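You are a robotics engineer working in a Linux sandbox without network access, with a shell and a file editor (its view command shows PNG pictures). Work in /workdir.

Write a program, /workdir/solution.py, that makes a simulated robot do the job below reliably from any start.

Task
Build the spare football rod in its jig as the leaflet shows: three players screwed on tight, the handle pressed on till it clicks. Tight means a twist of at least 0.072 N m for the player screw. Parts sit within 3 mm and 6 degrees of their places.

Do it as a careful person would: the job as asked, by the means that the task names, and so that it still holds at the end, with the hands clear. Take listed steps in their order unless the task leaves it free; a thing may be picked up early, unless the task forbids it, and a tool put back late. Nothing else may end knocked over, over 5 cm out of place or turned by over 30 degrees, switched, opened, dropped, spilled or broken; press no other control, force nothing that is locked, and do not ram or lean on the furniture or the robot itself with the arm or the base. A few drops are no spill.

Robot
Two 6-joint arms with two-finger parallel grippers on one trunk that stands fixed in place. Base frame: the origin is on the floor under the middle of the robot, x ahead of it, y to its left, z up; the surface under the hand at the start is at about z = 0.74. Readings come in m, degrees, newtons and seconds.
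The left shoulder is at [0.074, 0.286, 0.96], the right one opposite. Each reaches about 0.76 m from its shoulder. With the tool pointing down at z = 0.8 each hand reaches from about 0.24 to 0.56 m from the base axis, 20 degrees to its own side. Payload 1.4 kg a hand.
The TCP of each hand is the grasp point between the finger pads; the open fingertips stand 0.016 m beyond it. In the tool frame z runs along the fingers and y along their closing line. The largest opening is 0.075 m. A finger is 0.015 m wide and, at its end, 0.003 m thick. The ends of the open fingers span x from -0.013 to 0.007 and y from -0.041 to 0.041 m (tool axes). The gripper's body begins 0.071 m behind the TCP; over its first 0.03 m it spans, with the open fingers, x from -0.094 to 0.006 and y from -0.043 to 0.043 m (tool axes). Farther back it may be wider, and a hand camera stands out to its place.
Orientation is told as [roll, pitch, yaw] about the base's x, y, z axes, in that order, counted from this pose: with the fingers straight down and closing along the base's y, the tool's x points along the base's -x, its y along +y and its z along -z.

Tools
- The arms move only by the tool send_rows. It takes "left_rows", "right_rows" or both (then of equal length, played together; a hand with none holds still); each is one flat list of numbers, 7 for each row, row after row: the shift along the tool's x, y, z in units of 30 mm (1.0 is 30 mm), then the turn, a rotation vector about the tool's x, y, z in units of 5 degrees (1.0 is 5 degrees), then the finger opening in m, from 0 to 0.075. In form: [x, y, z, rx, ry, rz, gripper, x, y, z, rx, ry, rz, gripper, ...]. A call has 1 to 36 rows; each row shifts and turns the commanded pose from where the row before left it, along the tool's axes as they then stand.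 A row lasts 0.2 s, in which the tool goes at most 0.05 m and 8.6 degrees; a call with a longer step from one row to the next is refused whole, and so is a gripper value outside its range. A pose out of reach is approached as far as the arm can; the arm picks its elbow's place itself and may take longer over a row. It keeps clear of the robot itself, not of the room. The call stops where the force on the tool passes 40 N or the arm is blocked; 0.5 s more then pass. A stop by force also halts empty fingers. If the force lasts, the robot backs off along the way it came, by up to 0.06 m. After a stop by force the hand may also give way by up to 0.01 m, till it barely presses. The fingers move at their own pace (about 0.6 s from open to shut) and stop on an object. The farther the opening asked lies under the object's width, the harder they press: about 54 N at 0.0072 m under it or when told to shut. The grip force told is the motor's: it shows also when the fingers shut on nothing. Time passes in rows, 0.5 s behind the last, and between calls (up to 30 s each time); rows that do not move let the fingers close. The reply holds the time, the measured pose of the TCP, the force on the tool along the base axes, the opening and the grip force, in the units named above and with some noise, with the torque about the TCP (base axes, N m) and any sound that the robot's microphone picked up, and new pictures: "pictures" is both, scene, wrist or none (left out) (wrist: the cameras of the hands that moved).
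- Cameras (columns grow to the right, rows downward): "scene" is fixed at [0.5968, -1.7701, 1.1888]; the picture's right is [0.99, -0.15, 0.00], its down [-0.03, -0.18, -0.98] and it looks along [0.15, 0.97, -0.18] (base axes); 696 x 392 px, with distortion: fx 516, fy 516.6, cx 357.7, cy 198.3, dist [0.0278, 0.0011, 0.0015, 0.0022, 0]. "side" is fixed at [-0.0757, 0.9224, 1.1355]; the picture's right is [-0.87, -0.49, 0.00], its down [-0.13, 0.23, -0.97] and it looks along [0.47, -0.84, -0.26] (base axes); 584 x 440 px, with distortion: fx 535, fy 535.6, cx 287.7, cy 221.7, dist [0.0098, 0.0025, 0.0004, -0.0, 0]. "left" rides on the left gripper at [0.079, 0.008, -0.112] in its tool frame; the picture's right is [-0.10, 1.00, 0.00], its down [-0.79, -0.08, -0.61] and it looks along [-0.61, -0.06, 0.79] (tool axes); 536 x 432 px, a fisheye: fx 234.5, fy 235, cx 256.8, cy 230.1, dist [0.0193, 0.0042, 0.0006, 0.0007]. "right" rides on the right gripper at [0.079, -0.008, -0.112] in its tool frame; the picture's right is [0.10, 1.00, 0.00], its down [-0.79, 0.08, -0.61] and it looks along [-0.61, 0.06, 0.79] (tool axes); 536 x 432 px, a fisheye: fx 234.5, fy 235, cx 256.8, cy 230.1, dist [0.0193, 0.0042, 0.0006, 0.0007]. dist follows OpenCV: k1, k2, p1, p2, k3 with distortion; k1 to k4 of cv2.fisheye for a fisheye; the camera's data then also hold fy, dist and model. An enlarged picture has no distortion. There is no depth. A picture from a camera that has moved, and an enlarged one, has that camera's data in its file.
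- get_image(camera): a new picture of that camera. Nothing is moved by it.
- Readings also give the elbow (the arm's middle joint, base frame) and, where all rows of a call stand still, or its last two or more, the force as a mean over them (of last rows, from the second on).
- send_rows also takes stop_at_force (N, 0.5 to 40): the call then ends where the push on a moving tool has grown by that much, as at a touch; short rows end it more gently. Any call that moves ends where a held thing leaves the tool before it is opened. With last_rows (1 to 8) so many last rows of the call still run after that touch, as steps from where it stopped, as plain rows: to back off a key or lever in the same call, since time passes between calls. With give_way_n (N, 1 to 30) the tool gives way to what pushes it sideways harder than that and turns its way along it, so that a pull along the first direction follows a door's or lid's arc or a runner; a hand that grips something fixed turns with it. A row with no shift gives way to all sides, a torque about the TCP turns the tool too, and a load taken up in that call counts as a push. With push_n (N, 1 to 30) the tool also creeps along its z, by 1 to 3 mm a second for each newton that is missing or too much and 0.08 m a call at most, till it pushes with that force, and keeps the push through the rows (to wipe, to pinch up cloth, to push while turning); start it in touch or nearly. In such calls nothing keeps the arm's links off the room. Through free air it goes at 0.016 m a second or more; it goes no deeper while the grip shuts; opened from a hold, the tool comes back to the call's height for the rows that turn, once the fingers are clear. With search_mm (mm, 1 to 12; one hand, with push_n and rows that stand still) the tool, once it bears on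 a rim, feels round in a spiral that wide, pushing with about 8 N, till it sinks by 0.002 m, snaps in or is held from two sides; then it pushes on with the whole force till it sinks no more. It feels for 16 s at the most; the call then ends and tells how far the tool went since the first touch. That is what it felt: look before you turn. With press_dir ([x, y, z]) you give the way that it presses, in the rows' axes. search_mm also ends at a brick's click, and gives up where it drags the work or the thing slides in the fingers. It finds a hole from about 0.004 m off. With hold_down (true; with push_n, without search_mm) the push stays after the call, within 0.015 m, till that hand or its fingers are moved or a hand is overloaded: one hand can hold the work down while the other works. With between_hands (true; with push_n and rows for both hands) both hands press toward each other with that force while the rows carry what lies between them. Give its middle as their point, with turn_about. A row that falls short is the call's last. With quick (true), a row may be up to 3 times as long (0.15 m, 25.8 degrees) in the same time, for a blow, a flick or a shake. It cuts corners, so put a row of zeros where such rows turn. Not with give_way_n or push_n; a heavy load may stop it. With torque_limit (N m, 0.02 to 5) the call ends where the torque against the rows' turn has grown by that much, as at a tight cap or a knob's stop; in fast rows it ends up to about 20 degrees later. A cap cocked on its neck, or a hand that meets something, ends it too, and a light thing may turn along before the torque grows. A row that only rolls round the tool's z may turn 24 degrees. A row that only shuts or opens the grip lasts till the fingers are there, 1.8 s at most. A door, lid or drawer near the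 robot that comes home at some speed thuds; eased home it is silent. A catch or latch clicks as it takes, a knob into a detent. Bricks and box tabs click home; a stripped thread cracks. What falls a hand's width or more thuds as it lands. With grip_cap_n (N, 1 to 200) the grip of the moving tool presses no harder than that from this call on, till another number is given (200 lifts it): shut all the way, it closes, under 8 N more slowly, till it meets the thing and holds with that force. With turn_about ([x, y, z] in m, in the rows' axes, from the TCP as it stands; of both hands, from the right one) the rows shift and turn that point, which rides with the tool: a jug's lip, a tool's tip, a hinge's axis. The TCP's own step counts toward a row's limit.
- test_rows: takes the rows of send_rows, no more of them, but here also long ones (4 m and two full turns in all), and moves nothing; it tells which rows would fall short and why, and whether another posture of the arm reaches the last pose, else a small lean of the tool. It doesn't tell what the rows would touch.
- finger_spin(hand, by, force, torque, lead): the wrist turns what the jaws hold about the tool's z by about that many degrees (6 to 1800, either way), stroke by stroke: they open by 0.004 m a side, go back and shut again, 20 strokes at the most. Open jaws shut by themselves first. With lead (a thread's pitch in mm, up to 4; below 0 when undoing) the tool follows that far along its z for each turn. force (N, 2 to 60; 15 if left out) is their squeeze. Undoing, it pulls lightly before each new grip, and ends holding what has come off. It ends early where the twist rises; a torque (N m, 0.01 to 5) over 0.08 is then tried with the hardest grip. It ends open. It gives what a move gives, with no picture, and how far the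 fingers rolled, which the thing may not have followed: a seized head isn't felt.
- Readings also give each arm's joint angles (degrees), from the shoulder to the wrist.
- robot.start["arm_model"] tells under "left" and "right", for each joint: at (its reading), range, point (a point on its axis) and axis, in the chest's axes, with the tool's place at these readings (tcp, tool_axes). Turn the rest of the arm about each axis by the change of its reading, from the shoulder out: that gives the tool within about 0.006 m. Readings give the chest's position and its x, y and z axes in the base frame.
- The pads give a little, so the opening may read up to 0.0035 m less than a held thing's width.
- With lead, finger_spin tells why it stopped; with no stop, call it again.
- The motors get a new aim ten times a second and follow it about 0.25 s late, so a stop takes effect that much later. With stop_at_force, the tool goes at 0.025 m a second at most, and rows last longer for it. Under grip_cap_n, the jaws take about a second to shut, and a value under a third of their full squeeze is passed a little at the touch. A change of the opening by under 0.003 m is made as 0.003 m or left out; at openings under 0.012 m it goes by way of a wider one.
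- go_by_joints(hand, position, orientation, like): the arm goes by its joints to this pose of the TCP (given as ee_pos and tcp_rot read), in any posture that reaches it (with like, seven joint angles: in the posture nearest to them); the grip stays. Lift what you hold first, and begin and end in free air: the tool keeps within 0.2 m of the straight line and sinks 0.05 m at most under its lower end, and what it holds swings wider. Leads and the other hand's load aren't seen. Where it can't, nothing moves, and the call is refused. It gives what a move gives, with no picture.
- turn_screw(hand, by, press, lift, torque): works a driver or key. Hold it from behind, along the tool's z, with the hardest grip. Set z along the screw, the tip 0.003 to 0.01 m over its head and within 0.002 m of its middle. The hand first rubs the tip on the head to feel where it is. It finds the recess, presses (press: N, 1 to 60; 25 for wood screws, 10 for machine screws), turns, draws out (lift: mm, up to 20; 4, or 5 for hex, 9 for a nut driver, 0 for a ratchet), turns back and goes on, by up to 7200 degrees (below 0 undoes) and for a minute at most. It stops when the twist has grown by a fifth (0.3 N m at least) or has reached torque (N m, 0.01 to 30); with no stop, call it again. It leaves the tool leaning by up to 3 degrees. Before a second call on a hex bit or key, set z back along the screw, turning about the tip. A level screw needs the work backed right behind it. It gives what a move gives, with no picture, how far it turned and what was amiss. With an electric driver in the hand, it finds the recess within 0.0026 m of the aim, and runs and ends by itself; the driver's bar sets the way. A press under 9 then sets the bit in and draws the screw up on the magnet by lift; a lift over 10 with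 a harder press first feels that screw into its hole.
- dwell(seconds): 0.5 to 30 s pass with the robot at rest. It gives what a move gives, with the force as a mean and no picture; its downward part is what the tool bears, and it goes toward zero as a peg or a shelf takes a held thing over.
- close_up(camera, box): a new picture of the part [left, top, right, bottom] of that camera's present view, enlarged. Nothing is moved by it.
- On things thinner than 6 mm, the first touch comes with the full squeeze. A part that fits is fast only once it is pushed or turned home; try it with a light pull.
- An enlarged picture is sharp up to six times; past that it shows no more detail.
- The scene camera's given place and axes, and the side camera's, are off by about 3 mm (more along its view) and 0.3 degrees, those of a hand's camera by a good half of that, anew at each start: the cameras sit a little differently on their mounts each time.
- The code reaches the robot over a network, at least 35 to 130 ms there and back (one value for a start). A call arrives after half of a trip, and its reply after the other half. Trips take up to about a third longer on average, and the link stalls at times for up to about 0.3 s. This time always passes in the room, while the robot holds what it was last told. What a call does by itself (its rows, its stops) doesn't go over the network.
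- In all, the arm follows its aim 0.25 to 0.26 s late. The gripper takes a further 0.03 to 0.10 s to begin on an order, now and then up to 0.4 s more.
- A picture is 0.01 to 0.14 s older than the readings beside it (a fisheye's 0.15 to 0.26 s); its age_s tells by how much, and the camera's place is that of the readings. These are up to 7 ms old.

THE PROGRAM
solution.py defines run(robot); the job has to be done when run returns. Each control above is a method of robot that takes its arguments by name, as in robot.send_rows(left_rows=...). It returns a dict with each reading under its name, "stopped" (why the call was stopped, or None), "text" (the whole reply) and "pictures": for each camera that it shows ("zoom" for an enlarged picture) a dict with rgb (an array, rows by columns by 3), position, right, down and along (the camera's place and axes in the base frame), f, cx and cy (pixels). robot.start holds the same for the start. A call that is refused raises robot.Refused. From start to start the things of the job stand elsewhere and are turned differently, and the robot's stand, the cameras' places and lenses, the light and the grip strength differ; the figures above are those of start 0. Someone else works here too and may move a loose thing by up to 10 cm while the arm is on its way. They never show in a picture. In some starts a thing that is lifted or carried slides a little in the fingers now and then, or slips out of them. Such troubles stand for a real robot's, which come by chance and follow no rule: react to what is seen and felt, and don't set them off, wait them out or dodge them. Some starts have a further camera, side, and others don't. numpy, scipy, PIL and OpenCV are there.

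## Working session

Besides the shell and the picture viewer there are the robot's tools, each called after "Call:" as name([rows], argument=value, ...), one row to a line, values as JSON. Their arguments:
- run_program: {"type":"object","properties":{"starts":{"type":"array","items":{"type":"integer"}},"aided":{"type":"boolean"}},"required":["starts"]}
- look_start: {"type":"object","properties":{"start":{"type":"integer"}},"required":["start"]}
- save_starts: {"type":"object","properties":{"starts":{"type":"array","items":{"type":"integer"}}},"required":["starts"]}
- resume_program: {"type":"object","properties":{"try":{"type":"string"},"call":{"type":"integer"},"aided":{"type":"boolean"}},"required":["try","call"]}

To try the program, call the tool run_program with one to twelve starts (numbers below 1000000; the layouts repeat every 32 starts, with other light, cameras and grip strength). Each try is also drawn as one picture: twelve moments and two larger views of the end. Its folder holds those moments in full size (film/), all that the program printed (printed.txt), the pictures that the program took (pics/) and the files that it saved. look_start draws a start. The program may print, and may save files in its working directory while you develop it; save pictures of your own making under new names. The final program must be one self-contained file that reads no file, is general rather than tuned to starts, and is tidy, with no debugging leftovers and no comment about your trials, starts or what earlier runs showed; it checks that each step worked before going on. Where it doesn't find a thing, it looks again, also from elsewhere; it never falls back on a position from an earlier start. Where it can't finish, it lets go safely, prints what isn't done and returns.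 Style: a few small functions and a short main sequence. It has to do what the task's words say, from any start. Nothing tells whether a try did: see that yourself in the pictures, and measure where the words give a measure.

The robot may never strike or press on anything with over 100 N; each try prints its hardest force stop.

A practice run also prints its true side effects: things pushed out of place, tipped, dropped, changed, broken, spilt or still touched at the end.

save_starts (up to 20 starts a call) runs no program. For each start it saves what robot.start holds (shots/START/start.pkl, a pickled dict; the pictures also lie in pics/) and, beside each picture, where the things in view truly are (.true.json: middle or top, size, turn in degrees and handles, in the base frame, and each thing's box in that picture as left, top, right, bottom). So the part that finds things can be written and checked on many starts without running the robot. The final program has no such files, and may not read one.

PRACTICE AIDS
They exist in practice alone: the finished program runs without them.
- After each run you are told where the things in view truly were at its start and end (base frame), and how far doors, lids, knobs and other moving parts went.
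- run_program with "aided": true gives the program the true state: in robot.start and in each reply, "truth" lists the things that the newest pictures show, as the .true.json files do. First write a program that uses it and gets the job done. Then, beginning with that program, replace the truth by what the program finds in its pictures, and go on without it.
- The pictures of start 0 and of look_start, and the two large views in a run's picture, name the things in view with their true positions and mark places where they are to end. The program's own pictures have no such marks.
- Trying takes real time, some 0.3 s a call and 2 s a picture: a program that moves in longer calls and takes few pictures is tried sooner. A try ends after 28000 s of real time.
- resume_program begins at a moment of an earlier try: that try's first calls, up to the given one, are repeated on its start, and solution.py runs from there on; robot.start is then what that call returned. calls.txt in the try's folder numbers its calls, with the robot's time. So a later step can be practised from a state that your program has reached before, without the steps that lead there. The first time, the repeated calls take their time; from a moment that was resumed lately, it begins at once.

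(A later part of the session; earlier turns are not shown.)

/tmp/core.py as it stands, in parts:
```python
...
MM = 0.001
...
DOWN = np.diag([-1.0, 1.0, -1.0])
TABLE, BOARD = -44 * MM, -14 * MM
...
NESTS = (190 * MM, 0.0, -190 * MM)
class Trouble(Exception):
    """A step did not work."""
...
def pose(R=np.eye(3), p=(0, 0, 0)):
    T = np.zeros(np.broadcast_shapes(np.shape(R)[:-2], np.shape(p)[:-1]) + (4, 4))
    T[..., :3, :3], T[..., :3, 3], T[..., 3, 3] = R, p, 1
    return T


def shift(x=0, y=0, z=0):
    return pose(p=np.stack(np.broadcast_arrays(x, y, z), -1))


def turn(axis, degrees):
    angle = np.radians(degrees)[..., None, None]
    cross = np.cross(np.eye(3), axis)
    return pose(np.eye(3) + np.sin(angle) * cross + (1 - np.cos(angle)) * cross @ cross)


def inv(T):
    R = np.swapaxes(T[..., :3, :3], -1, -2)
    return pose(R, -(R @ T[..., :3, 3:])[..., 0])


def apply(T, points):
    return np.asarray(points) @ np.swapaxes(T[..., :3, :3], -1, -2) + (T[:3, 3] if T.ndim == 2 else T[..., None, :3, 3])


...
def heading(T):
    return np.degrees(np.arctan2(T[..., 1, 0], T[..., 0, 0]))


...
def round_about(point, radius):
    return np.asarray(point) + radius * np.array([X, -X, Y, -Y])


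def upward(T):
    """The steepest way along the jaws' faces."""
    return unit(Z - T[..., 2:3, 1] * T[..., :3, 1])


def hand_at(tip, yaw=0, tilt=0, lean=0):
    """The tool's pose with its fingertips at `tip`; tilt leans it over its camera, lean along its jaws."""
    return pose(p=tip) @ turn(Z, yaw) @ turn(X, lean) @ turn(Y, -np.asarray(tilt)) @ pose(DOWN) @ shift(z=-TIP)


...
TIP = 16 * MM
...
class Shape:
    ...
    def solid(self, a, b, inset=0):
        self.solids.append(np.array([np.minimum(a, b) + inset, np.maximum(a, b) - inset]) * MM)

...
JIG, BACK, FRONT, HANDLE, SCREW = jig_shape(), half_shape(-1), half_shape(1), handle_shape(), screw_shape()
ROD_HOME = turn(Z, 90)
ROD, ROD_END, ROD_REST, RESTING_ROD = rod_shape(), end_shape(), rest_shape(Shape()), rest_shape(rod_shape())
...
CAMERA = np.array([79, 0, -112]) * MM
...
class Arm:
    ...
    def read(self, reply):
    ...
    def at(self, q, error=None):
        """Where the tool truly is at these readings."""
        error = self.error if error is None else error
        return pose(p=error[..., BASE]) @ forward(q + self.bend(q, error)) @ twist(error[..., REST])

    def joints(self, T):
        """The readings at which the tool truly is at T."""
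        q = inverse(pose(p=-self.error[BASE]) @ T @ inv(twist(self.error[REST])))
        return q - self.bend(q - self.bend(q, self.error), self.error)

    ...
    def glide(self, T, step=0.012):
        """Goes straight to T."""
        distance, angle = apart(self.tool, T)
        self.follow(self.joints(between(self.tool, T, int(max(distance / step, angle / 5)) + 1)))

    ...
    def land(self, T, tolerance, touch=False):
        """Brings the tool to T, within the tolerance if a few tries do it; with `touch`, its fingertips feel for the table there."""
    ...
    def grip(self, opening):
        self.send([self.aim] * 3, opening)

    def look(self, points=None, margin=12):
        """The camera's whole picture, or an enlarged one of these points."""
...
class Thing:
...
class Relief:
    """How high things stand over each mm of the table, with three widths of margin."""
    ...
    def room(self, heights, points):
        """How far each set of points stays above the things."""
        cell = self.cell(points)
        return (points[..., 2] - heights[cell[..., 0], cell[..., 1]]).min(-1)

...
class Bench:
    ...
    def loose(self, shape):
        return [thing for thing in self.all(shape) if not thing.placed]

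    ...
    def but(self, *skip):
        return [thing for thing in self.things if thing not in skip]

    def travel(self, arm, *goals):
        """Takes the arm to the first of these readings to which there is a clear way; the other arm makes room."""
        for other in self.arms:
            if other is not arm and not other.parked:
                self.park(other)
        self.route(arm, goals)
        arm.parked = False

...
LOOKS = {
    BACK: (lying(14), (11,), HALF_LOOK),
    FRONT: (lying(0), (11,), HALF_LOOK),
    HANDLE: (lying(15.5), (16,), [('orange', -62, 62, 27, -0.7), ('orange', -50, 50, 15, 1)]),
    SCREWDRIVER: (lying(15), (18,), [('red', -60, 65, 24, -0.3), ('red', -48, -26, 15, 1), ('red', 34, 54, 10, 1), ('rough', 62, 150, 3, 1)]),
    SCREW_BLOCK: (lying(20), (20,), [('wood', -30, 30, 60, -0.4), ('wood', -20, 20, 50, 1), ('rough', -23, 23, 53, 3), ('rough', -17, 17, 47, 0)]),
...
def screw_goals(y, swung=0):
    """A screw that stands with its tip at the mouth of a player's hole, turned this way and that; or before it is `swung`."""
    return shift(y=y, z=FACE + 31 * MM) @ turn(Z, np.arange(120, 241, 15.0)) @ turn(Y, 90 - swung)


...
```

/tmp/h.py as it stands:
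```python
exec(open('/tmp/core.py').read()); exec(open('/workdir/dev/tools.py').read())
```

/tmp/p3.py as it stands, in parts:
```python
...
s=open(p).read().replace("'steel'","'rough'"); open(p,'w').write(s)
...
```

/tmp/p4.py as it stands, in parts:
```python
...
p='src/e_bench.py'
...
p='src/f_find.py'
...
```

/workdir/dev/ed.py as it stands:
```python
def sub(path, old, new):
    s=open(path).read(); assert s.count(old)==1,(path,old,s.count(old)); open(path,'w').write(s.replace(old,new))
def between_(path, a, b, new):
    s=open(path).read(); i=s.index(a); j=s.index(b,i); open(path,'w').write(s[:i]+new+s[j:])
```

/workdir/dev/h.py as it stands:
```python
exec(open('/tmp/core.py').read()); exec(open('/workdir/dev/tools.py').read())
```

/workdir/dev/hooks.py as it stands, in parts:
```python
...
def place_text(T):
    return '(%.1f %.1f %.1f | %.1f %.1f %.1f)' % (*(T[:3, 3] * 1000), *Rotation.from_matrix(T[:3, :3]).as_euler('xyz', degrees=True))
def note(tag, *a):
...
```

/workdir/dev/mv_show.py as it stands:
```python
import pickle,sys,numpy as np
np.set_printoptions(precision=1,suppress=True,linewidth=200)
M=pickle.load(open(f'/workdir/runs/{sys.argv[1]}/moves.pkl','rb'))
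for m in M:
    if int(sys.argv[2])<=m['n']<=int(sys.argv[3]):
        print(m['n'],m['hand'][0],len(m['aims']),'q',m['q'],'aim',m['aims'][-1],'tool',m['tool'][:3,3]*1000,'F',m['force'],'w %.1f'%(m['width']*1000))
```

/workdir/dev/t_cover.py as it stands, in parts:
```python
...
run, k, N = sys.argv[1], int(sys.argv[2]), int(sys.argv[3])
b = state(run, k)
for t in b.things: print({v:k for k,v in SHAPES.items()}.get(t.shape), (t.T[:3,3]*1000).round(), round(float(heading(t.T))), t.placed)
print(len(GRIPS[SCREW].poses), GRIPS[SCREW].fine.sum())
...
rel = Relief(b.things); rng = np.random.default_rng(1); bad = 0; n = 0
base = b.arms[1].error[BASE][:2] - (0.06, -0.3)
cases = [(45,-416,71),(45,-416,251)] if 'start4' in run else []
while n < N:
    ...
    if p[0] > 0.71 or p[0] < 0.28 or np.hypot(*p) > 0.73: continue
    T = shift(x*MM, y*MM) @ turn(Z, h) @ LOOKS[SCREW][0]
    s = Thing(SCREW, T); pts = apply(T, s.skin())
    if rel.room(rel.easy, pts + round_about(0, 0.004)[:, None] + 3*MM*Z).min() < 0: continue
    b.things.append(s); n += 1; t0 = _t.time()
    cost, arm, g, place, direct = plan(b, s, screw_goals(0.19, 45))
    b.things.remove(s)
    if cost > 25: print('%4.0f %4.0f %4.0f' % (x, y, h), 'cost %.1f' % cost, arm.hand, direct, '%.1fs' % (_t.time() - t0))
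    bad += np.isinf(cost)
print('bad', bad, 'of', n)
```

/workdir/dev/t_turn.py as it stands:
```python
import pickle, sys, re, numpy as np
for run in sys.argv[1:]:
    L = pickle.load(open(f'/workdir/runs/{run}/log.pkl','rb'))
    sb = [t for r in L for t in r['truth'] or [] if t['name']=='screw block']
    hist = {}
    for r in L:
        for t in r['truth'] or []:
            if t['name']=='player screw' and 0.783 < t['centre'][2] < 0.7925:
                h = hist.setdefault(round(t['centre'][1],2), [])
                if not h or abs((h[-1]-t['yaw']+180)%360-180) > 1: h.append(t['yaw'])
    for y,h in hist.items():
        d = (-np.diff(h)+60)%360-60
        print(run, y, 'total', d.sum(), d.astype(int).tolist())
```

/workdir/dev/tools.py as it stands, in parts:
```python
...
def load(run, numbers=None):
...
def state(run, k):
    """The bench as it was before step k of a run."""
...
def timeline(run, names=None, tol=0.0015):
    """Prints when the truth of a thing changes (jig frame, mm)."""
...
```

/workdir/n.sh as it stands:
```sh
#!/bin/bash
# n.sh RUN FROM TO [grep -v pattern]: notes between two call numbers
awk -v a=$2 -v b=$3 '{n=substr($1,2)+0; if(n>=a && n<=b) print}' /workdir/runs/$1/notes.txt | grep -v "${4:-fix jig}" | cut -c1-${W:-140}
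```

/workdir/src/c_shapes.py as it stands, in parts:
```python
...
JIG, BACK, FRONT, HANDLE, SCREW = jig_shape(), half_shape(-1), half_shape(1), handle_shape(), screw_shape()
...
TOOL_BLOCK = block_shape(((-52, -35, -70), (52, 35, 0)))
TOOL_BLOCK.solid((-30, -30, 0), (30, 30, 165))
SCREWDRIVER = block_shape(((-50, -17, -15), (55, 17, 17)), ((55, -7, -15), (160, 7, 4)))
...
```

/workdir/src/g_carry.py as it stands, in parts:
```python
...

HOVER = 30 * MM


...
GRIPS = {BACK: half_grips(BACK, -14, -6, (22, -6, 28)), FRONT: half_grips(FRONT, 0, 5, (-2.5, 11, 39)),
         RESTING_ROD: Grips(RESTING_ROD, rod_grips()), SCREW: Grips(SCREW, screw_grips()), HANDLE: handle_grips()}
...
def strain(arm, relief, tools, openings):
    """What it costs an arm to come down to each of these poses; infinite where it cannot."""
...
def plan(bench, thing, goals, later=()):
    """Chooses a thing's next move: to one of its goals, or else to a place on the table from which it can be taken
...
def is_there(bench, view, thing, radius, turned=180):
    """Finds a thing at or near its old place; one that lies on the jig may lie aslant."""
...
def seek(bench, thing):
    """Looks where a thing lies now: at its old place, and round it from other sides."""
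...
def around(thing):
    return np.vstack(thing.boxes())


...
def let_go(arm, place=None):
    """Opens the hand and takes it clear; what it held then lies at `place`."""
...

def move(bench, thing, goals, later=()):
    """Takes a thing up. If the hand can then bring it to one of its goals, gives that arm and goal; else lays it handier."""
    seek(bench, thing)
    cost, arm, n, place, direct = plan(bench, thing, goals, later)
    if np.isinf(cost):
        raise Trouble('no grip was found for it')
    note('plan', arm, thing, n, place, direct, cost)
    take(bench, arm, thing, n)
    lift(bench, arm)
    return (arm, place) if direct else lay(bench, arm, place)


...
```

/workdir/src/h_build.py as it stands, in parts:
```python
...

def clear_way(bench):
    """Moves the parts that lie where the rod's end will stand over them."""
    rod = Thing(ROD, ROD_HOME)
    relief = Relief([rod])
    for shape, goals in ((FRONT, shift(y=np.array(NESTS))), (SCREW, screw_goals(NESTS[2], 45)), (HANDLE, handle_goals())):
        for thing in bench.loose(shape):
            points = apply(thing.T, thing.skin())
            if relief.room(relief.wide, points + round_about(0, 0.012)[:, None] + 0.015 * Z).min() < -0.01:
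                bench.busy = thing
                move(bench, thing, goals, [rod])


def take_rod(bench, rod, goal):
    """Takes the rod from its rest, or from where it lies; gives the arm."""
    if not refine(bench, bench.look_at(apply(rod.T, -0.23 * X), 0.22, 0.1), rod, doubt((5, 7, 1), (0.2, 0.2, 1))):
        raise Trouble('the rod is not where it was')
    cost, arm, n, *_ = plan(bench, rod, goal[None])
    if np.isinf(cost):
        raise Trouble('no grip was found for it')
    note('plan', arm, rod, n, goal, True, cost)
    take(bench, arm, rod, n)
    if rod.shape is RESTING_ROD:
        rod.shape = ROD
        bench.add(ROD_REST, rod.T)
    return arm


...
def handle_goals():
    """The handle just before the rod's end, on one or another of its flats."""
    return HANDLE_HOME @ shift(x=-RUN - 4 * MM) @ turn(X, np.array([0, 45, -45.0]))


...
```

```bash
cd /workdir; python3 - <<'EOF'
import json, glob
for f in glob.glob('/workdir/shots/4/**/*.true.json', recursive=True):
    d=json.load(open(f)); print(f)
    for t in (d if isinstance(d,list) else d.get('things',[])):
        if any(k in t['name'] for k in ('driver','block')): print('   ', t)
EOF
python3 - <<'EOF'
exec(open('/workdir/dev/h.py').read())
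L=pickle.load(open('/workdir/runs/036_start4/log.pkl','rb'))
for k,r in enumerate(L):
    if any(it[1]=='tblock' for it in r['items']): print(k, r['n'], [(it[1], round(it[5],2)) for it in r['items']])
EOF
```

```text
/workdir/shots/4/pics/000_side.true.json
    {'name': 'screw block', 'centre': [0.435, -0.24, 0.75], 'size': [0.1, 0.04, 0.02], 'yaw': -90.0, 'tilt': 0, 'foot_top_z': [0.74, 0.76], 'box': [278, 157, 302, 172]}
    {'name': 'cross screwdriver', 'centre': [0.505, 0.474, 0.755], 'size': [0.204, 0.034, 0.031], 'yaw': -11.0, 'tilt': 0, 'foot_top_z': [0.74, 0.771], 'handles': [[0.449, 0.485, 0.755]], 'box': [436, 200, 460, 243]}
    {'name': 'electric cross screwdriver', 'centre': [0.55, -0.391, 0.899], 'size': [0.042, 0.042, 0.134], 'yaw': 0.0, 'tilt': 0, 'foot_top_z': [0.832, 0.966], 'box': [237, 158, 253, 178]}
    {'name': 'electric cross screwdriver shaft', 'centre': [0.55, -0.39, 0.795], 'moves': 'turns', 'axis': [0.0, -0.01, 1.0], 'pivot': [0.55, -0.39, 0.746], 'now': -0.0, 'shut_open': [0.0, 360.0]}
    {'name': 'tool block', 'centre': [0.55, -0.39, 0.775], 'size': [0.105, 0.07, 0.07], 'yaw': 0.0, 'tilt': 0, 'foot_top_z': [0.74, 0.81], 'box': [237, 165, 261, 194]}
/workdir/shots/4/pics/000_scene.true.json
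    {'name': 'screw block', 'centre': [0.435, -0.24, 0.75], 'size': [0.1, 0.04, 0.02], 'yaw': -90.0, 'tilt': 0, 'foot_top_z': [0.74, 0.76], 'box': [395, 180, 419, 197]}
    {'name': 'cross screwdriver', 'centre': [0.505, 0.474, 0.755], 'size': [0.204, 0.034, 0.031], 'yaw': -11.0, 'tilt': 0, 'foot_top_z': [0.74, 0.771], 'handles': [[0.449, 0.485, 0.755]], 'box': [202, 294, 307, 334]}
    {'name': 'electric cross screwdriver', 'centre': [0.55, -0.391, 0.899], 'size': [0.042, 0.042, 0.134], 'yaw': 0.0, 'tilt': 0, 'foot_top_z': [0.832, 0.966]}
    {'name': 'electric cross screwdriver shaft', 'centre': [0.55, -0.39, 0.795], 'moves': 'turns', 'axis': [0.0, -0.01, 1.0], 'pivot': [0.55, -0.39, 0.746], 'now': -0.0, 'shut_open': [0.0, 360.0]}
    {'name': 'tool block', 'centre': [0.55, -0.39, 0.775], 'size': [0.105, 0.07, 0.07], 'yaw': 0.0, 'tilt': 0, 'foot_top_z': [0.74, 0.81], 'box': [363, 159, 402, 178]}
/workdir/shots/4/pics/000_right.true.json
    {'name': 'screw block', 'centre': [0.435, -0.24, 0.75], 'size': [0.1, 0.04, 0.02], 'yaw': -90.0, 'tilt': 0, 'foot_top_z': [0.74, 0.76], 'box': [175, 199, 234, 229]}
    {'name': 'cross screwdriver', 'centre': [0.505, 0.474, 0.755], 'size': [0.204, 0.034, 0.031], 'yaw': -11.0, 'tilt': 0, 'foot_top_z': [0.74, 0.771], 'handles': [[0.449, 0.485, 0.755]], 'box': [446, 226, 494, 279]}
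    {'name': 'electric cross screwdriver', 'centre': [0.55, -0.391, 0.899], 'size': [0.042, 0.042, 0.134], 'yaw': 0.0, 'tilt': 0, 'foot_top_z': [0.832, 0.966], 'box': [77, 285, 127, 357]}
    {'name': 'electric cross screwdriver shaft', 'centre': [0.55, -0.39, 0.795], 'moves': 'turns', 'axis': [0.0, -0.01, 1.0], 'pivot': [0.55, -0.39, 0.746], 'now': -0.0, 'shut_open': [0.0, 360.0]}
    {'name': 'tool block', 'centre': [0.55, -0.39, 0.775], 'size': [0.105, 0.07, 0.07], 'yaw': 0.0, 'tilt': 0, 'foot_top_z': [0.74, 0.81], 'box': [106, 233, 153, 280]}
/workdir/shots/4/pics/000_left.true.json
    {'name': 'screw block', 'centre': [0.435, -0.24, 0.75], 'size': [0.1, 0.04, 0.02], 'yaw': -90.0, 'tilt': 0, 'foot_top_z': [0.74, 0.76], 'box': [8, 242, 36, 265]}
    {'name': 'cross screwdriver', 'centre': [0.505, 0.474, 0.755], 'size': [0.204, 0.034, 0.031], 'yaw': -11.0, 'tilt': 0, 'foot_top_z': [0.74, 0.771], 'handles': [[0.449, 0.485, 0.755]], 'box': [283, 195, 311, 277]}
    {'name': 'electric cross screwdriver', 'centre': [0.55, -0.391, 0.899], 'size': [0.042, 0.042, 0.134], 'yaw': 0.0, 'tilt': 0, 'foot_top_z': [0.832, 0.966], 'box': [-14, 293, 21, 352]}
    {'name': 'electric cross screwdriver shaft', 'centre': [0.55, -0.39, 0.795], 'moves': 'turns', 'axis': [0.0, -0.01, 1.0], 'pivot': [0.55, -0.39, 0.746], 'now': -0.0, 'shut_open': [0.0, 360.0], 'box': [7, 294, 14, 303]}
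    {'name': 'tool block', 'centre': [0.55, -0.39, 0.775], 'size': [0.105, 0.07, 0.07], 'yaw': 0.0, 'tilt': 0, 'foot_top_z': [0.74, 0.81], 'box': [-4, 265, 40, 313]}
85 323 [('front', np.float64(0.83)), ('sblock', np.float64(1.0)), ('tblock', np.float64(0.98))]
136 599 [('screw', np.float32(0.84)), ('tblock', np.float64(1.0))]
137 602 [('screw', np.float32(0.83)), ('tblock', np.float64(1.0))]
138 605 [('screw', np.float32(0.82)), ('tblock', np.float64(1.0))]
156 665 [('screw', np.float32(0.83)), ('tblock', np.float64(1.0))]
157 669 [('screw', np.float32(0.84)), ('tblock', np.float64(1.0))]
158 672 [('screw', np.float32(0.83)), ('tblock', np.float64(1.0))]
176 732 [('screw', np.float32(0.85)), ('tblock', np.float64(1.0))]
177 735 [('screw', np.float32(0.82)), ('tblock', np.float64(1.0))]
```

```bash
cd /workdir; python3 - <<'EOF'
exec(open('/workdir/dev/ed.py').read())
sub('src/c_shapes.py', "TOOL_BLOCK.solid((-30, -30, 0), (30, 30, 165))", "TOOL_BLOCK.solid((-23, -23, 0), (23, 23, 162))")
sub('dev/t_cover.py', "cases = [(45,-416,71),(45,-416,251)]", "cases = [(56,-427,140)]")
sub('dev/t_cover.py', "T = shift(x*MM, y*MM) @ turn(Z, h) @ LOOKS[SCREW][0]", "T = shift(x*MM, y*MM) @ turn(Z, h) @ LOOKS[SCREW][0]\n    if (x, y) == (56, -427): T[:2, 3] = x*MM, y*MM")
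sub('dev/t_cover.py', "    b.things.append(s); n += 1;", "    if NEARBY and rel.room(rel.wide, pts + round_about(0, 0.03)[:, None] + 20*MM*Z).min() > 0 and p[0] < 0.62: continue\n    b.things.append(s); n += 1;")
sub('dev/t_cover.py', "b = state(run, k)\nfor t in b.things: print(", "b = state(run, k); NEARBY = len(sys.argv) > 4\nfor t in b.things[:0]: print(")
EOF
./build.sh; timeout 550 python3 dev/t_cover.py 036_start4 12 200 near
```

```text
650 10
  56 -427  140 cost inf left True 0.2s
 121 -440  289 cost 35.2 right False 0.2s
  42 -411   95 cost 27.5 right False 0.2s
  51 -415  144 cost inf left True 0.2s
 139 -445  226 cost inf left True 0.2s
  61 -403  256 cost 25.9 right False 0.3s
 163 -212  147 cost inf left True 0.2s
 183 -141  257 cost 35.9 right False 0.2s
 122 -358  309 cost inf left True 0.2s
 118 -470   78 cost inf left True 0.1s
 120 -497   81 cost inf left True 0.1s
 122 -440  296 cost inf left True 0.1s
 129 -485  132 cost inf left True 0.1s
  43 -426    2 cost inf left True 0.1s
  19 -420  135 cost inf left True 0.1s
 130 -439  153 cost 31.7 right False 0.2s
 206 -322  296 cost 29.0 right False 0.2s
 126 -437  351 cost inf left True 0.1s
 114 -145  118 cost inf left True 0.2s
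 121 -430   37 cost inf left True 0.1s
bad 14 of 200
```

```bash
cd /workdir; python3 - <<'EOF'
exec(open('/workdir/dev/ed.py').read())
sub('src/g_carry.py', '''def move(bench, thing, goals, later=()):
    """Takes a thing up. If the hand can then bring it to one of its goals, gives that arm and goal; else lays it handier."""
    seek(bench, thing)
    cost, arm, n, place, direct = plan(bench, thing, goals, later)
    if np.isinf(cost):
        raise Trouble('no grip was found for it')
''', '''def plan_push(bench, thing):
    """Chooses how shut fingers can push a thing to where more grips get at it: the arm, its first pose and the way."""
    relief, crowded, skin, grips = Relief(bench.but(thing)), Relief(bench.things), apply(thing.T, thing.skin()), GRIPS[thing.shape]
    angles = np.meshgrid(np.arange(0, 360, 15.0), np.arange(-20, 41, 10.0), np.arange(-30, 31, 10.0))
    hands, best = hand_at(skin.mean(0) * (1, 1, 0) + (TABLE + 3 * MM) * Z, *(a.ravel() for a in angles)), [(np.inf,)]
    for arm, way in itertools.product(bench.arms, turn(Z, heading(thing.T) + np.arange(0, 360, 22.5))[:, :3, 0]):
        if relief.room(relief.easy, skin + np.linspace(0.3, 1.1, 5)[:, None, None] * PUSH * way + 4 * MM * Z).min() > 0:
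            starts = pose(p=way * (((skin - skin.mean(0)) @ way).min() - 12 * MM)) @ hands
            cost = strain(arm, crowded, starts, 0) + 6 * np.abs(hands[:, :3, 2] @ way) - 8 * hands[:, 2, 2] ** 2
            for part in (0.3, 0.6, 1.15):
                cost[cost < np.inf] += strain(arm, relief, pose(p=part * PUSH * way) @ starts[cost < np.inf], 0) / 3
            gained = np.isfinite(strain(arm, relief, pose(p=PUSH * way) @ thing.T @ grips.poses, grips.openings)).sum()
            best.append((cost.min() - 3 * np.log(gained + 0.1) + bench.rng.random(), arm, starts[cost.argmin()], way))
    cost, *push = min(best, key=lambda b: b[0])
    if np.isinf(cost):
        raise Trouble('no hand gets at it')
    return push


def push_out(bench, thing):
    """Pushes a thing that no grip gets at out into the open."""
    arm, start, way = plan_push(bench, thing)
    note('PUSH OUT', arm.hand, place_text(thing.T), place_text(start @ inv(pose(DOWN))), way)
    arm.wide, start = 0, inv(thing.T) @ start
    arm.grip(0)
    bench.travel(arm, arm.joints(pose(p=HOVER * upward(thing.T @ start)) @ thing.T @ start))
    is_there(bench, arm.look(around(thing), 20), thing, 0.012, 24)
    start = thing.T @ start
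    arm.land(pose(p=16 * MM * upward(start)) @ start, 3 * MM)
    arm.land(start, 3 * MM, touch=True)
    arm.glide(pose(p=1.15 * PUSH * way - 4 * MM * Z) @ start, step=0.003)
    thing.T, thing.shunned = pose(p=PUSH * way) @ thing.T, []
    let_go(arm)


def move(bench, thing, goals, later=()):
    """Takes a thing up. If the hand can then bring it to one of its goals, gives that arm and goal; else lays it handier."""
    seek(bench, thing)
    cost, arm, n, place, direct = plan(bench, thing, goals, later)
    if np.isinf(cost):
        return push_out(bench, thing)
''')
sub('src/g_carry.py', "HOVER = 30 * MM\n", "HOVER, PUSH = 30 * MM, 40 * MM\n")
sub('dev/t_cover.py', '''    b.things.remove(s)
    if cost > 25: print('%4.0f %4.0f %4.0f' % (x, y, h), 'cost %.1f' % cost, arm.hand, direct, '%.1fs' % (_t.time() - t0))
''', '''    text = ''
    for _ in range(3):
        if np.isfinite(cost): break
        try: a, start, way = plan_push(b, s)
        except Trouble: text += ' NO PUSH'; break
        s.T = pose(p=PUSH * way) @ s.T; text += ' push %s %s;' % (Rotation.from_matrix((start @ inv(pose(DOWN)))[:3, :3]).as_euler('xyz', degrees=True).round(), way[:2].round(1))
        cost, arm, g, place, direct = plan(b, s, screw_goals(0.19, 45))
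    b.things.remove(s)
    if text or cost > 35: print('%4.0f %4.0f %4.0f' % (x, y, h), 'cost %.1f' % cost, arm.hand, direct, '%.1fs' % (_t.time() - t0), text)
''')
EOF
./build.sh; timeout 570 python3 dev/t_cover.py 036_start4 12 200 near
```

```text
650 10
  56 -427  140 cost 17.9 right False 0.9s  push [-20.  -9.   3.] [-1.   0.3];
 121 -440  289 cost 35.2 right False 0.2s 
  51 -415  144 cost 13.8 right False 0.8s  push [-32. -17.  -5.] [-0.2  1. ];
 139 -445  226 cost inf left True 0.6s  NO PUSH
 163 -212  147 cost 22.0 right False 0.8s  push [ 30.  -9. -80.] [-0.2 -1. ];
 183 -141  257 cost 35.9 right False 0.2s 
 122 -358  309 cost 27.0 right False 0.8s  push [-11.  20. 101.] [ 0.6 -0.8];
 118 -470   78 cost inf left True 0.5s  NO PUSH
 120 -497   81 cost inf left True 0.5s  NO PUSH
 122 -440  296 cost 22.3 right False 0.8s  push [-34. -26.  16.] [1.  0.1];
 129 -485  132 cost inf left True 0.5s  NO PUSH
  43 -426    2 cost 25.2 right False 0.8s  push [-20.  -9.   3.] [-1. -0.];
  19 -420  135 cost 22.1 right False 0.8s  push [-20.   0.  30.] [-1.  0.];
 126 -437  351 cost 25.5 right False 0.7s  push [-23. -28.  -4.] [ 1.  -0.2];
 114 -145  118 cost 14.7 right False 0.9s  push [ 21. -19. -52.] [-0.3 -1. ];
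 121 -430   37 cost 23.7 right False 0.6s  push [-23. -28.  -4.] [ 1.  -0.1];
bad 4 of 200
```

```bash
cd /workdir; python3 - <<'EOF'
exec(open('/workdir/dev/ed.py').read())
between_('src/h_build.py', 'def clear_way(bench):', 'def take_rod(', '''def is_under(relief, thing):
    return relief.room(relief.wide, apply(thing.T, thing.skin()) + round_about(0, 0.012)[:, None] + 0.015 * Z).min() < -0.01


def clear_way(bench):
    """Moves the parts that lie where the rod's end will stand over them."""
    rod = Thing(ROD, ROD_HOME)
    relief = Relief([rod])
    for shape, goals in ((FRONT, shift(y=np.array(NESTS))), (SCREW, screw_goals(NESTS[2], 45)), (HANDLE, handle_goals())):
        for thing in bench.loose(shape) * 3:
            if is_under(relief, thing):
                bench.busy = thing
                move(bench, thing, goals, [rod])


''')
sub('src/g_carry.py', "+ 6 * np.abs(hands[:, :3, 2] @ way) - 8 * hands[:, 2, 2] ** 2", "+ np.abs(way @ hands[:, :3, :3]) @ (2, 0, 6) - 8 * hands[:, 2, 2] ** 2")
EOF
./build.sh dev/hooks.py
```

```text
(no output)
```

Call:
run_program(starts=[4], aided=true)

```text
start 4: the program ran to its end; ended at 2490 s after 1325 calls; force stops 0; side effects: none; picture: runs/037_start4/film.png
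truly, at the start (base frame, m): drilled steel rod middle [0.649, 0.127, 0.762], turned 89.0 degrees; player back half middle [0.333, 0.453, 0.749], turned 18.0 degrees; player front half middle [0.361, 0.015, 0.747], turned -109.0 degrees; player back half middle [0.313, 0.296, 0.749], turned 20.0 degrees; player front half middle [0.331, -0.149, 0.747], turned -177.0 degrees; player back half middle [0.349, 0.136, 0.749], turned -110.0 degrees; player front half middle [0.428, -0.367, 0.747], turned -142.0 degrees; player screw middle [0.54, -0.326, 0.743], turned 71.0 degrees; rod handle middle [0.554, -0.236, 0.756], turned -64.0 degrees; screw block middle [0.435, -0.24, 0.75], turned -90.0 degrees; cross screwdriver middle [0.505, 0.474, 0.755], turned -11.0 degrees; electric cross screwdriver middle [0.55, -0.391, 0.899], turned 0.0 degrees; way bar (green end pushed in: it drives in; red: o middle [0.55, -0.395, 0.848], slid to 0.005 (shut -0.005, open 0.005); electric cross screwdriver shaft middle [0.55, -0.39, 0.795], turned to -0.0 degrees (shut 0.0, open 360.0); tool block middle [0.55, -0.39, 0.775], turned 0.0 degrees
truly, at the end (base frame, m): drilled steel rod middle [0.494, 0.061, 0.784], turned 45.0 degrees; player back half middle [0.475, -0.1, 0.779], turned -90.0 degrees; player front half middle [0.474, 0.28, 0.791], turned -90.0 degrees; player back half middle [0.475, 0.09, 0.779], turned -90.0 degrees; player front half middle [0.474, 0.09, 0.791], turned -90.0 degrees; player back half middle [0.475, 0.281, 0.779], turned -90.0 degrees; player front half middle [0.474, -0.1, 0.791], turned -90.0 degrees; player screw middle [0.495, -0.1, 0.786], turned -34.0 degrees; player screw middle [0.495, 0.09, 0.786], turned -32.0 degrees; rod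 handle middle [0.494, -0.244, 0.784], turned 179.0 degrees; electric cross screwdriver middle [0.55, -0.391, 0.899], turned 0.0 degrees; cross screwdriver middle [0.505, 0.474, 0.755], turned -11.0 degrees; way bar (green end pushed in: it drives in; red: o middle [0.55, -0.396, 0.848], slid to 0.005 (shut -0.005, open 0.005); screw block middle [0.435, -0.24, 0.75], turned -90.0 degrees; electric cross screwdriver shaft middle [0.55, -0.39, 0.795], turned to 0.0 degrees (shut 0.0, open 360.0); tool block middle [0.55, -0.39, 0.775], turned 0.0 degrees
truly, parts that move: way bar (green end pushed in: it drives in; red: o slides from -5 (shut) to 5 (open) mm: 5 at the start, 5 to 5 on the way, 5 at the end; electric cross screwdriver shaft turns from 0 (shut) to 360 (open) degrees: -0 at the start, -0 to -0 on the way, 0 at the end
setting the middle screw: it could not be taken
the handle: a pose is out of reach
The rod is built.
```

```bash
cd /workdir; grep -E "TROUBLE|HEARD|STOPPED|END|PUSH OUT|PLAN|STEP" runs/037_start4/notes.txt | cut -c1-230; python3 dev/t_turn.py 037_start4
```

```text
[0] STEP 0 finding the jig clock 0.0 0.0
[34] STEP 1 finding the parts clock 37.1 61.2
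[91] STEP 2 the left back half clock 157.5 172.9
[98] PLAN 0.0 left back (-126.9 38.9 -29.2 | 0.1 -0.9 -20.4) grip (-18.4 0.0 10.5 | 0.0 -5.0 0.0) 0.046 to (0.0 190.0 0.0 | 0.0 0.0 0.0) True
[120] END [ 0.8 -0.3 -0.1  0.3  0.3 -0. ] astray 0.9
[120] STEP 3 the right back half clock 218.2 183.2
[123] PLAN 3.1 left back (-167.9 381.8 -29.7 | 0.2 0.1 107.7) grip (-26.2 0.0 10.5 | 0.0 -35.0 0.0) 0.046 to (0.0 -190.0 0.0 | 0.0 0.0 0.0) True
[146] END [ 0.1  0.   0.3  0.1 -0.1  0.4] astray 0.5
[146] STEP 4 the middle back half clock 256.1 183.2
[149] PLAN 0.8 left back (-188.8 225.2 -29.8 | 0.2 0.3 110.4) grip (-18.4 0.0 10.5 | 0.0 -5.0 0.0) 0.046 to (0.0 0.0 0.0 | 0.0 0.0 0.0) True
[173] END [ 0.9 -0.2 -1.2  0.6 -0.1  0. ] astray 0.8
[173] STEP 5 making way for the rod clock 296.2 183.2
[187] PLAN 5.3 right handle (58.4 -324.9 -27.8 | -0.4 -0.5 116.3) grip (23.5 -0.0 8.1 | 0.0 -20.0 180.0) 0.047 to (85.0 -350.0 -28.5 | 0.0 0.0 120.0) False
[208] STEP 6 the rod clock 303.1 347.8
[211] PLAN 3.1 left rrod (155.5 68.3 -23.5 | -0.0 -0.2 89.2) grip (-36.0 5.4 7.8 | 35.0 0.0 180.0) 0.024 to (0.0 -6.0 0.0 | 0.0 0.0 90.0) True
[255] END [ 0.5  0.  -0.  -0.1  0.  -0. ]
[255] STEP 7 the left front half clock 418.1 361.9
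[258] PLAN 0.0 left front (-115.3 -82.5 -42.1 | 0.0 -0.9 -19.7) grip (-18.4 0.0 21.5 | 0.0 -5.0 0.0) 0.046 to (0.0 190.0 0.0 | 0.0 0.0 0.0) True
[282] END [-0.1  0.4  0.   0.4  0.2 -0.3] astray 0.7
[282] STEP 8 the right front half clock 455.0 361.9
[287] PLAN 2.0 right front (-57.4 -474.3 -44.6 | 0.4 -1.3 -51.4) grip (-23.8 0.0 22.0 | 0.0 -25.0 0.0) 0.046 to (0.0 -190.0 0.0 | 0.0 0.0 0.0) True
[310] END [-0.   0.1  0.1  0.1 -0.1 -0.1] astray 0.2
[310] STEP 9 the middle front half clock 460.4 496.9
[313] PLAN 1.0 left front (-164.4 -258.1 -43.2 | -0.0 -1.2 -87.0) grip (-21.1 0.0 22.0 | 0.0 -15.0 0.0) 0.046 to (0.0 0.0 0.0 | 0.0 0.0 0.0) True
[361] END [ 0.2 -1.4  0.5 -0.   0.1 -0.4] astray 1.6
[361] STEP 10 setting the left screw clock 564.3 507.8
[366] PLAN 18.7 right screw (74.5 -159.9 -39.2 | 0.0 4.4 -48.0) grip (14.5 -1.8 13.4 | -4.8 -24.9 92.0) 0.047 to (-140.0 55.0 -39.2 | 0.0 4.3 -90.0) False
[393] PLAN 4.9 left screw (-144.1 49.9 -39.2 | 0.0 4.3 -82.0) grip (-0.8 0.0 12.2 | 0.0 31.4 180.0) 0.021 to (0.0 190.0 45.0 | 0.0 45.0 120.0) True
[436] END gap 0.004087119161386496
[436] STEP 11 setting the right screw clock 686.0 614.8
[441] PLAN 16.3 right screw (125.4 -326.2 -39.2 | 0.0 4.3 -80.0) grip (-1.8 -2.7 14.0 | 10.3 -14.2 -1.8) 0.0271 to (-122.5 -247.0 -39.2 | 0.0 4.3 -60.0) False
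[463] PLAN 0.0 right screw (-126.0 -248.5 -39.2 | 0.0 4.3 -60.0) grip (0.6 0.0 12.4 | 0.0 26.3 180.0) 0.021 to (0.0 -190.0 45.0 | 0.0 45.0 120.0) True
[507] END gap 0.00477782368547333
[507] STEP 12 setting the middle screw clock 692.0 796.7
[510] PUSH OUT right (56.0 -426.6 -39.2 | 0.0 4.4 140.0) (67.2 -420.8 -26.2 | -20.3 -9.4 3.5) [-0.95  0.3   0.  ]
[528] PUSH OUT right (37.1 -429.4 -39.2 | 0.0 4.4 136.0) (45.7 -424.7 -26.9 | -21.2 -18.7 7.1) [-0.93  0.37  0.  ]
[549] PUSH OUT right (28.7 -434.5 -39.2 | 0.0 4.3 132.0) (38.7 -423.8 -26.0 | -20.0 0.0 60.0) [-1.    0.05  0.  ]
[573] PUSH OUT right (23.9 -434.7 -39.2 | 0.0 4.4 148.0) (32.2 -424.7 -28.0 | -31.6 -17.2 10.3) [-0.99  0.17  0.  ]
[596] PUSH OUT right (18.2 -438.3 -39.2 | 0.0 4.3 164.0) (-26.6 -429.6 -28.0 | -31.6 -17.2 -4.7) [0.99 0.11 0.  ]
[609] TROUBLE setting the middle screw it could not be taken
[611] STEP 112 setting the middle screw clock 692.0 977.9
[617] PLAN 22.4 right screw (21.7 -436.2 -39.2 | 0.0 4.3 156.0) grip (14.5 -2.8 13.1 | 4.4 10.0 -89.2) 0.039 to (-178.0 -207.5 -39.2 | 0.0 4.4 30.0) False
[639] PLAN 0.5 left screw (-180.0 -210.5 -39.2 | 0.0 4.4 30.0) grip (0.6 0.0 12.4 | 0.0 26.3 180.0) 0.021 to (0.0 0.0 45.0 | 0.0 45.0 120.0) True
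[692] END gap 0.004082281190405631
[692] STEP 13 tightening the left screw clock 1098.6 1029.6
[817] STEP 14 tightening the right screw clock 1438.8 1029.6
[998] STEP 15 tightening the middle screw clock 1443.7 1884.6
[1186] STEP 16 the handle clock 2301.1 1891.8
[1194] PLAN 0.0 right handle (82.2 -350.1 -28.3 | -0.2 -0.5 120.5) grip (23.5 -0.0 8.1 | 0.0 -20.0 180.0) 0.047 to (-0.0 -384.0 0.0 | 0.0 0.0 90.0) True
[1198] TROUBLE the handle a pose is out of reach
[1200] STEP 116 the handle clock 2307.6 2325.8
[1212] PLAN 15.4 right handle (97.7 -350.5 -28.8 | 0.7 -0.2 94.9) grip (25.0 0.0 7.0 | 0.0 0.0 165.0) 0.0529 to (60.0 -350.0 -28.5 | 0.0 0.0 90.0) False
[1251] PLAN 5.6 right handle (52.7 -352.6 -27.2 | -4.8 -0.1 90.0) grip (14.8 -0.0 8.0 | 0.0 -25.0 180.0) 0.047 to (-0.0 -384.0 0.0 | 0.0 0.0 90.0) True
[1314] HEARD snap
[1317] END [-0.1 -0.   0.1 -0.2 -0.2  0.1]
037_start4 0.28 total 2024.0 [150, 150, 149, 150, 150, 150, 150, 150, 149, 151, 149, 150, 150, 74, 2]
037_start4 -0.1 total 2028.0 [149, 150, 150, 149, 149, 150, 150, 149, 149, 150, 151, 150, 148, 70, 4, 8, 2]
037_start4 0.09 total 2024.0 [150, 151, 150, 151, 150, 150, 150, 150, 150, 149, 150, 151, 147, 72, 3]
```

```bash
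cd /workdir; W=170 ./n.sh 037_start4 507 530; W=170 ./n.sh 037_start4 1186 1252; python3 dev/mv_show.py 037_start4 512 526
```

```text
[507] v115 refine front 0.74 (-0.8 -189.9 0.0 | 0.1 0.1 -0.1) moved [-0.8  0.1  0.   0.1  0.1 -0.1]
[507] v115 refine screw 0.88 (-0.8 -189.8 22.8 | 173.3 89.9 173.3) moved [-0.6  0.2 -0.8  0.1  0.1  0. ]
[507] END gap 0.00477782368547333
[507] STEP 12 setting the middle screw clock 692.0 796.7
[510] v116 near screw 0.83 (56.0 -426.6 -39.2 | 0.0 4.4 140.0) moved [-0.1  2.1 -0.   0.3  0.  -4. ]
[510] v116 refine tblock 1.00 (54.6 -480.3 26.6 | -0.2 0.2 0.1) moved [ 3.1  0.6  0.7  0.2 -0.  -0.1]
[510] PUSH OUT right (56.0 -426.6 -39.2 | 0.0 4.4 140.0) (67.2 -420.8 -26.2 | -20.3 -9.4 3.5) [-0.95  0.3   0.  ]
[514] v117 near screw 0.89 (57.1 -426.8 -39.2 | 0.0 4.3 144.0) moved [-1.  -0.6 -0.1 -0.3  0.   4. ]
[528] v118 near screw 0.67 (37.1 -429.4 -39.2 | 0.0 4.4 136.0) moved [-23.2   1.1  -1.8   0.6  -0.   -8. ]
[528] v118 refine sblock 1.00 (-60.7 -331.2 -24.5 | -0.1 0.1 0.1) moved [ 0.8 -2.7 -0.  -0.   0.  -0. ]
[528] v118 refine tblock 1.00 (54.2 -480.6 26.6 | -0.1 0.2 0.1) moved [-0.5 -0.3  0.   0.1  0.  -0. ]
[528] PUSH OUT right (37.1 -429.4 -39.2 | 0.0 4.4 136.0) (45.7 -424.7 -26.9 | -21.2 -18.7 7.1) [-0.93  0.37  0.  ]
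[1186] STEP 16 the handle clock 2301.1 1891.8
[1191] v192 refine handle 0.97 (81.3 -352.9 -29.2 | 0.3 -0.7 121.0) moved [-0.7  4.7 -0.7  0.3 -0.7  1. ]
[1191] v192 refine sblock 0.97 (-60.3 -332.1 -25.0 | -0.1 0.3 0.1) moved [ 1.2  0.5 -0.  -0.  -0.  -0. ]
[1191] v192 refine tblock 1.00 (54.8 -481.4 25.9 | -0.3 0.3 0.1) moved [ 1.2 -0.2  0.1 -0.   0.1 -0.2]
[1194] v193 refine handle 0.97 (82.2 -350.1 -28.3 | -0.2 -0.5 120.5) moved [ 2.  -2.2  0.9 -0.5  0.1 -0.4]
[1194] bore 0.5560333251953118
[1194] PLAN 0.0 right handle (82.2 -350.1 -28.3 | -0.2 -0.5 120.5) grip (23.5 -0.0 8.1 | 0.0 -20.0 180.0) 0.047 to (-0.0 -384.0 0.0 | 0.0 0.0 90.0) True
[1198] v194 refine handle 0.12 (80.6 -355.1 -27.5 | -0.6 -0.6 119.8) moved [-3.5  3.9  0.8 -0.4 -0.1 -0.7]
[1198] v194 near handle 0.62 (92.7 -344.4 -28.5 | 0.0 0.0 96.5) moved [ -0.4 -12.   -0.3   0.1   0.6 -24. ]
[1198] v194 refine handle 0.98 (98.5 -351.2 -27.8 | 0.0 -0.2 94.9) moved [-7.4 -5.   0.7  0.  -0.2 -1.6]
[1198] TROUBLE the handle a pose is out of reach
[1200] STEP 116 the handle clock 2307.6 2325.8
[1203] v195 refine handle 0.81 (98.2 -351.4 -29.9 | 0.2 0.1 94.9) moved [-0.3  0.3 -2.1  0.2  0.2 -0.1]
[1203] v195 refine tblock 1.00 (54.5 -480.2 25.8 | -0.2 0.3 0.0) moved [-0.3  1.2 -0.1  0.1 -0.  -0.1]
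[1206] v196 refine handle 0.90 (98.6 -351.2 -28.5 | 0.5 -0.2 95.3) moved [ 0.2 -0.5  1.4  0.3 -0.3  0.5]
[1209] v197 refine handle 0.98 (97.4 -352.1 -27.6 | 0.4 0.0 95.2) moved [-0.8  1.4  0.9 -0.2  0.3 -0.1]
[1212] v198 refine handle 0.95 (97.7 -350.5 -28.8 | 0.7 -0.2 94.9) moved [ 1.6 -0.5 -1.2  0.3 -0.2 -0.3]
[1212] bore 0.8265542602539071
[1212] PLAN 15.4 right handle (97.7 -350.5 -28.8 | 0.7 -0.2 94.9) grip (25.0 0.0 7.0 | 0.0 0.0 165.0) 0.0529 to (60.0 -350.0 -28.5 | 0.0 0.0 90.0) False
[1216] v199 refine handle 0.76 (99.8 -350.1 -29.2 | 0.1 -0.4 95.3) moved [ 0.2 -2.1 -0.4 -0.6 -0.2  0.3]
[1218] v200 refine handle 0.80 (100.1 -350.5 -29.4 | 0.0 -0.2 95.0) moved [-0.4 -0.3 -0.1 -0.1  0.2 -0.3]
[1229] grip off [-0.4 -0.2 -0.1  0.3  0.1 -0. ] q [  3.  71.  42.  65.  -1. 103.]
[1230] width 0.0308
[1242] v201 refine handle 1.00 (52.9 -356.3 -27.6 | -3.0 -0.3 89.2) moved [-6.3  7.1  0.9 -3.  -0.2 -0.8]
[1242] v201 refine sblock 1.00 (-59.1 -333.8 -24.7 | -0.2 0.3 -0.4) moved [ 1.2 -1.7  0.3 -0.   0.1 -0.5]
[1242] v201 refine tblock 1.00 (55.4 -483.8 27.3 | -0.3 0.2 -0.3) moved [ 0.9 -3.6  1.5 -0.1 -0.1 -0.3]
[1245] v202 refine handle 0.76 (53.0 -351.0 -27.7 | -4.7 -0.5 89.9) moved [ 5.2  0.  -0.2 -1.7 -0.3  0.7]
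[1248] v203 refine handle 0.84 (52.0 -356.1 -27.3 | -4.7 0.3 89.4) moved [-5.1  0.9  0.5 -0.   0.8 -0.4]
[1251] v204 refine handle 0.93 (52.7 -352.6 -27.2 | -4.8 -0.1 90.0) moved [ 3.5 -0.7  0.1 -0.  -0.4  0.5]
[1251] bore 0.706634521484375
[1251] PLAN 5.6 right handle (52.7 -352.6 -27.2 | -4.8 -0.1 90.0) grip (14.8 -0.0 8.0 | 0.0 -25.0 180.0) 0.047 to (-0.0 -384.0 0.0 | 0.0 0.0 90.0) True
513 r 14 q [  5.1  62.5  55.3  51.3 -22.2   2.1] aim [  4.7  63.6  55.   51.3 -21.7   2.3] tool [  65.8 -409.4    1.8] F [-2.1, 0.3, 0.6] w 0.0
515 r 8 q [  4.7  61.9  59.2  46.3 -21.1  -2.8] aim [  4.6  62.9  59.5  45.9 -21.7  -3.2] tool [  67.3 -412.7   -9.7] F [0.0, 1.0, 1.3] w 0.0
516 r 8 q [  4.2  63.8  59.8  43.6 -20.9  -3.5] aim [  3.9  64.8  60.5  42.7 -21.5  -3.9] tool [  68.7 -416.9  -27.5] F [1.7, 1.4, 4.0] w 0.0
518 r 8 q [  4.2  63.3  60.7  43.3 -20.9  -3.4] aim [  3.7  64.6  60.9  42.5 -21.5  -4.1] tool [  66.  -417.2  -27.7] F [-2.1, 2.5, 3.5] w 0.0
520 r 8 q [  3.7  63.6  60.1  43.3 -21.1  -3.9] aim [  3.5  64.8  60.4  42.7 -21.5  -4.2] tool [  68.  -422.6  -27.6] F [-1.9, 0.6, 3.7] w 0.0
522 r 16 q [  6.3  54.1  79.   33.2 -22.6  -0.8] aim [  6.6  53.5  80.   33.9 -22.1  -0.8] tool [  32.1 -408.6  -26.2] F [4.8, 0.7, 1.0] w 0.0
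523 r 3 q [  6.3  54.1  79.1  33.1 -22.6  -0.9] aim [  6.6  53.5  80.   33.9 -22.1  -0.8] tool [  32.  -408.5  -26.4] F [3.9, 0.9, -0.3] w 0.0
525 r 6 q [  7.6  51.6  77.3  38.3 -22.7   0.8] aim [  7.9  50.5  76.9  38.5 -23.3   0.9] tool [  29.9 -397.7   -1.5] F [-2.3, -0.8, -1.2] w 0.0
```

```bash
cd /workdir; python3 dev/mv_show.py 037_start4 1187 1201; python3 - <<'EOF'
exec(open('/workdir/dev/h.py').read())
timeline('037_start4', ['handle'])
M=pickle.load(open('/workdir/runs/037_start4/moves.pkl','rb'))
b=state('037_start4',16)
for m in M:
    if 1195<=m['n']<=1197:
        a=b.arms[1]
        for q in m['aims']:
            T=a.at(q); print(m['n'], (apply(T,TIP*Z)*1000).round(), (apply(T,CAMERA)*1000).round(), (apply(T,(-.094,0,-.044))*1000).round())
EOF
sed -n 1194,1200p runs/037_start4/calls.txt | cut -c1-200
```

```text
1188 l 28 q [ 55.   -0.4 105.1  75.   -0.3   0.1] aim [ 55.4  -0.8 105.5  75.3  -0.4   0.6] tool [-306.7  393.3  194.6] F [1.2, 0.5, 1.3] w 20.5
1190 r 28 q [ 5.7 54.9 51.6 57.3 -1.6  0.6] aim [ 5.8 56.  50.5 57.9 -1.9  0.9] tool [  74.9 -349.8   70.1] F [-3.0, -0.6, -0.1] w 20.5
1193 r 12 q [ 1.1 60.2 58.  63.1  7.8 76.9] aim [ 0.8 60.9 57.4 63.7  8.6 77.1] tool [  41.3 -317.7   11.9] F [2.4, -0.4, 0.6] w 20.5
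1196 r 7 q [  9.5  57.6  61.7  52.3 -19.4  66.6] aim [  9.7  56.5  61.4  51.9 -20.1  66.5] tool [  64.4 -329.4    3.9] F [2.4, 0.8, -0.5] w 20.5
1197 r 3 q [  9.6  57.   62.6  51.4 -19.5  66.5] aim [  9.7  56.5  61.4  51.9 -20.1  66.5] tool [  64.5 -329.4    4. ] F [2.9, 0.2, -0.4] w 47.5
1198 r 8 q [  9.6  57.   62.6  51.4 -19.5  66.5] aim [  9.7  76.5  24.9  77.6 -22.   94.2] tool [  64.5 -329.4    4. ] F [2.9, 0.2, -0.4] w 47.5
1199 r 3 q [  9.6  57.1  62.6  51.4 -19.5  66.5] aim [  9.7  56.5  61.4  51.9 -20.1  66.5] tool [  64.6 -329.4    4.1] F [2.1, 0.4, -0.9] w 47.5
1200 r 5 q [  9.5  55.5  59.8  56.5 -19.7  66.5] aim [  9.5  54.2  59.   56.9 -20.   66.7] tool [  62.1 -330.5   28. ] F [-4.7, -1.6, -0.7] w 47.5
v0 [1] rod handle [  59. -326.  -28.] -64.0 {'tilt': 90, 'foot_top_z': [0.74, 0.771]}
v58 [211] rod handle [  83. -351.  -28.] -60.0 {'tilt': 90, 'foot_top_z': [0.74, 0.771]}
v194 [1198] rod handle [  99. -350.  -28.] -85.0 {'tilt': 90, 'foot_top_z': [0.74, 0.771]}
v201 [1242] rod handle [  53. -352.  -27.] 0.0 {'tilt': 90, 'foot_top_z': [0.74, 0.774]}
v207 [1270] rod handle [  -3. -383.   19.] -164.0 {'tilt': 90, 'foot_top_z': [0.787, 0.819]}
v209 [1273] rod handle [  -4. -383.   -5.] -121.0 {'tilt': 89, 'foot_top_z': [0.763, 0.796]}
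v210 [1276] rod handle [  -1. -382.   -2.] 147.0 {'tilt': 90, 'foot_top_z': [0.766, 0.798]}
v211 [1279] rod handle [   0. -383.    0.] -156.0 {'tilt': 90, 'foot_top_z': [0.768, 0.8]}
v212 [1289] rod handle [   0. -384.   -5.] 87.0 {'tilt': 93, 'foot_top_z': [0.761, 0.797]}
v213 [1291] rod handle [  -2. -383.   -4.] 119.0 {'tilt': 91, 'foot_top_z': [0.764, 0.797]}
v214 [1294] rod handle [  -3. -381.   -1.] 81.0 {'tilt': 91, 'foot_top_z': [0.766, 0.799]}
v217 [1317] rod handle [  -1. -334.    0.] 49.0 {'tilt': 90, 'foot_top_z': [0.768, 0.8]}
1196 [  43. -316.   -2.] [  24. -255.  134.] [  72. -412.   46.]
1196 [  48. -320.   -5.] [  20. -249.  124.] [  80. -409.   52.]
1196 [  53. -323.   -7.] [  16. -243.  115.] [  87. -406.   60.]
1196 [  60. -327.   -7.] [  14. -239.  107.] [  95. -402.   68.]
1196 [  66. -330.   -5.] [  12. -235.   99.] [ 102. -396.   77.]
1196 [  73. -333.   -1.] [  11. -232.   92.] [ 108. -390.   88.]
1196 [  73. -333.   -1.] [  11. -232.   92.] [ 108. -390.   88.]
1197 [  73. -333.   -1.] [  11. -232.   92.] [ 108. -390.   88.]
1197 [  73. -333.   -1.] [  11. -232.   92.] [ 108. -390.   88.]
1197 [  73. -333.   -1.] [  11. -232.   92.] [ 108. -390.   88.]
1194 2318.2 s close_up
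1195 2318.5 s test_rows
1196 2320.5 s send_rows
1197 2322.1 s send_rows
1198 2322.5 s close_up
1199 2323.9 s send_rows
1200 2325.8 s send_rows
```

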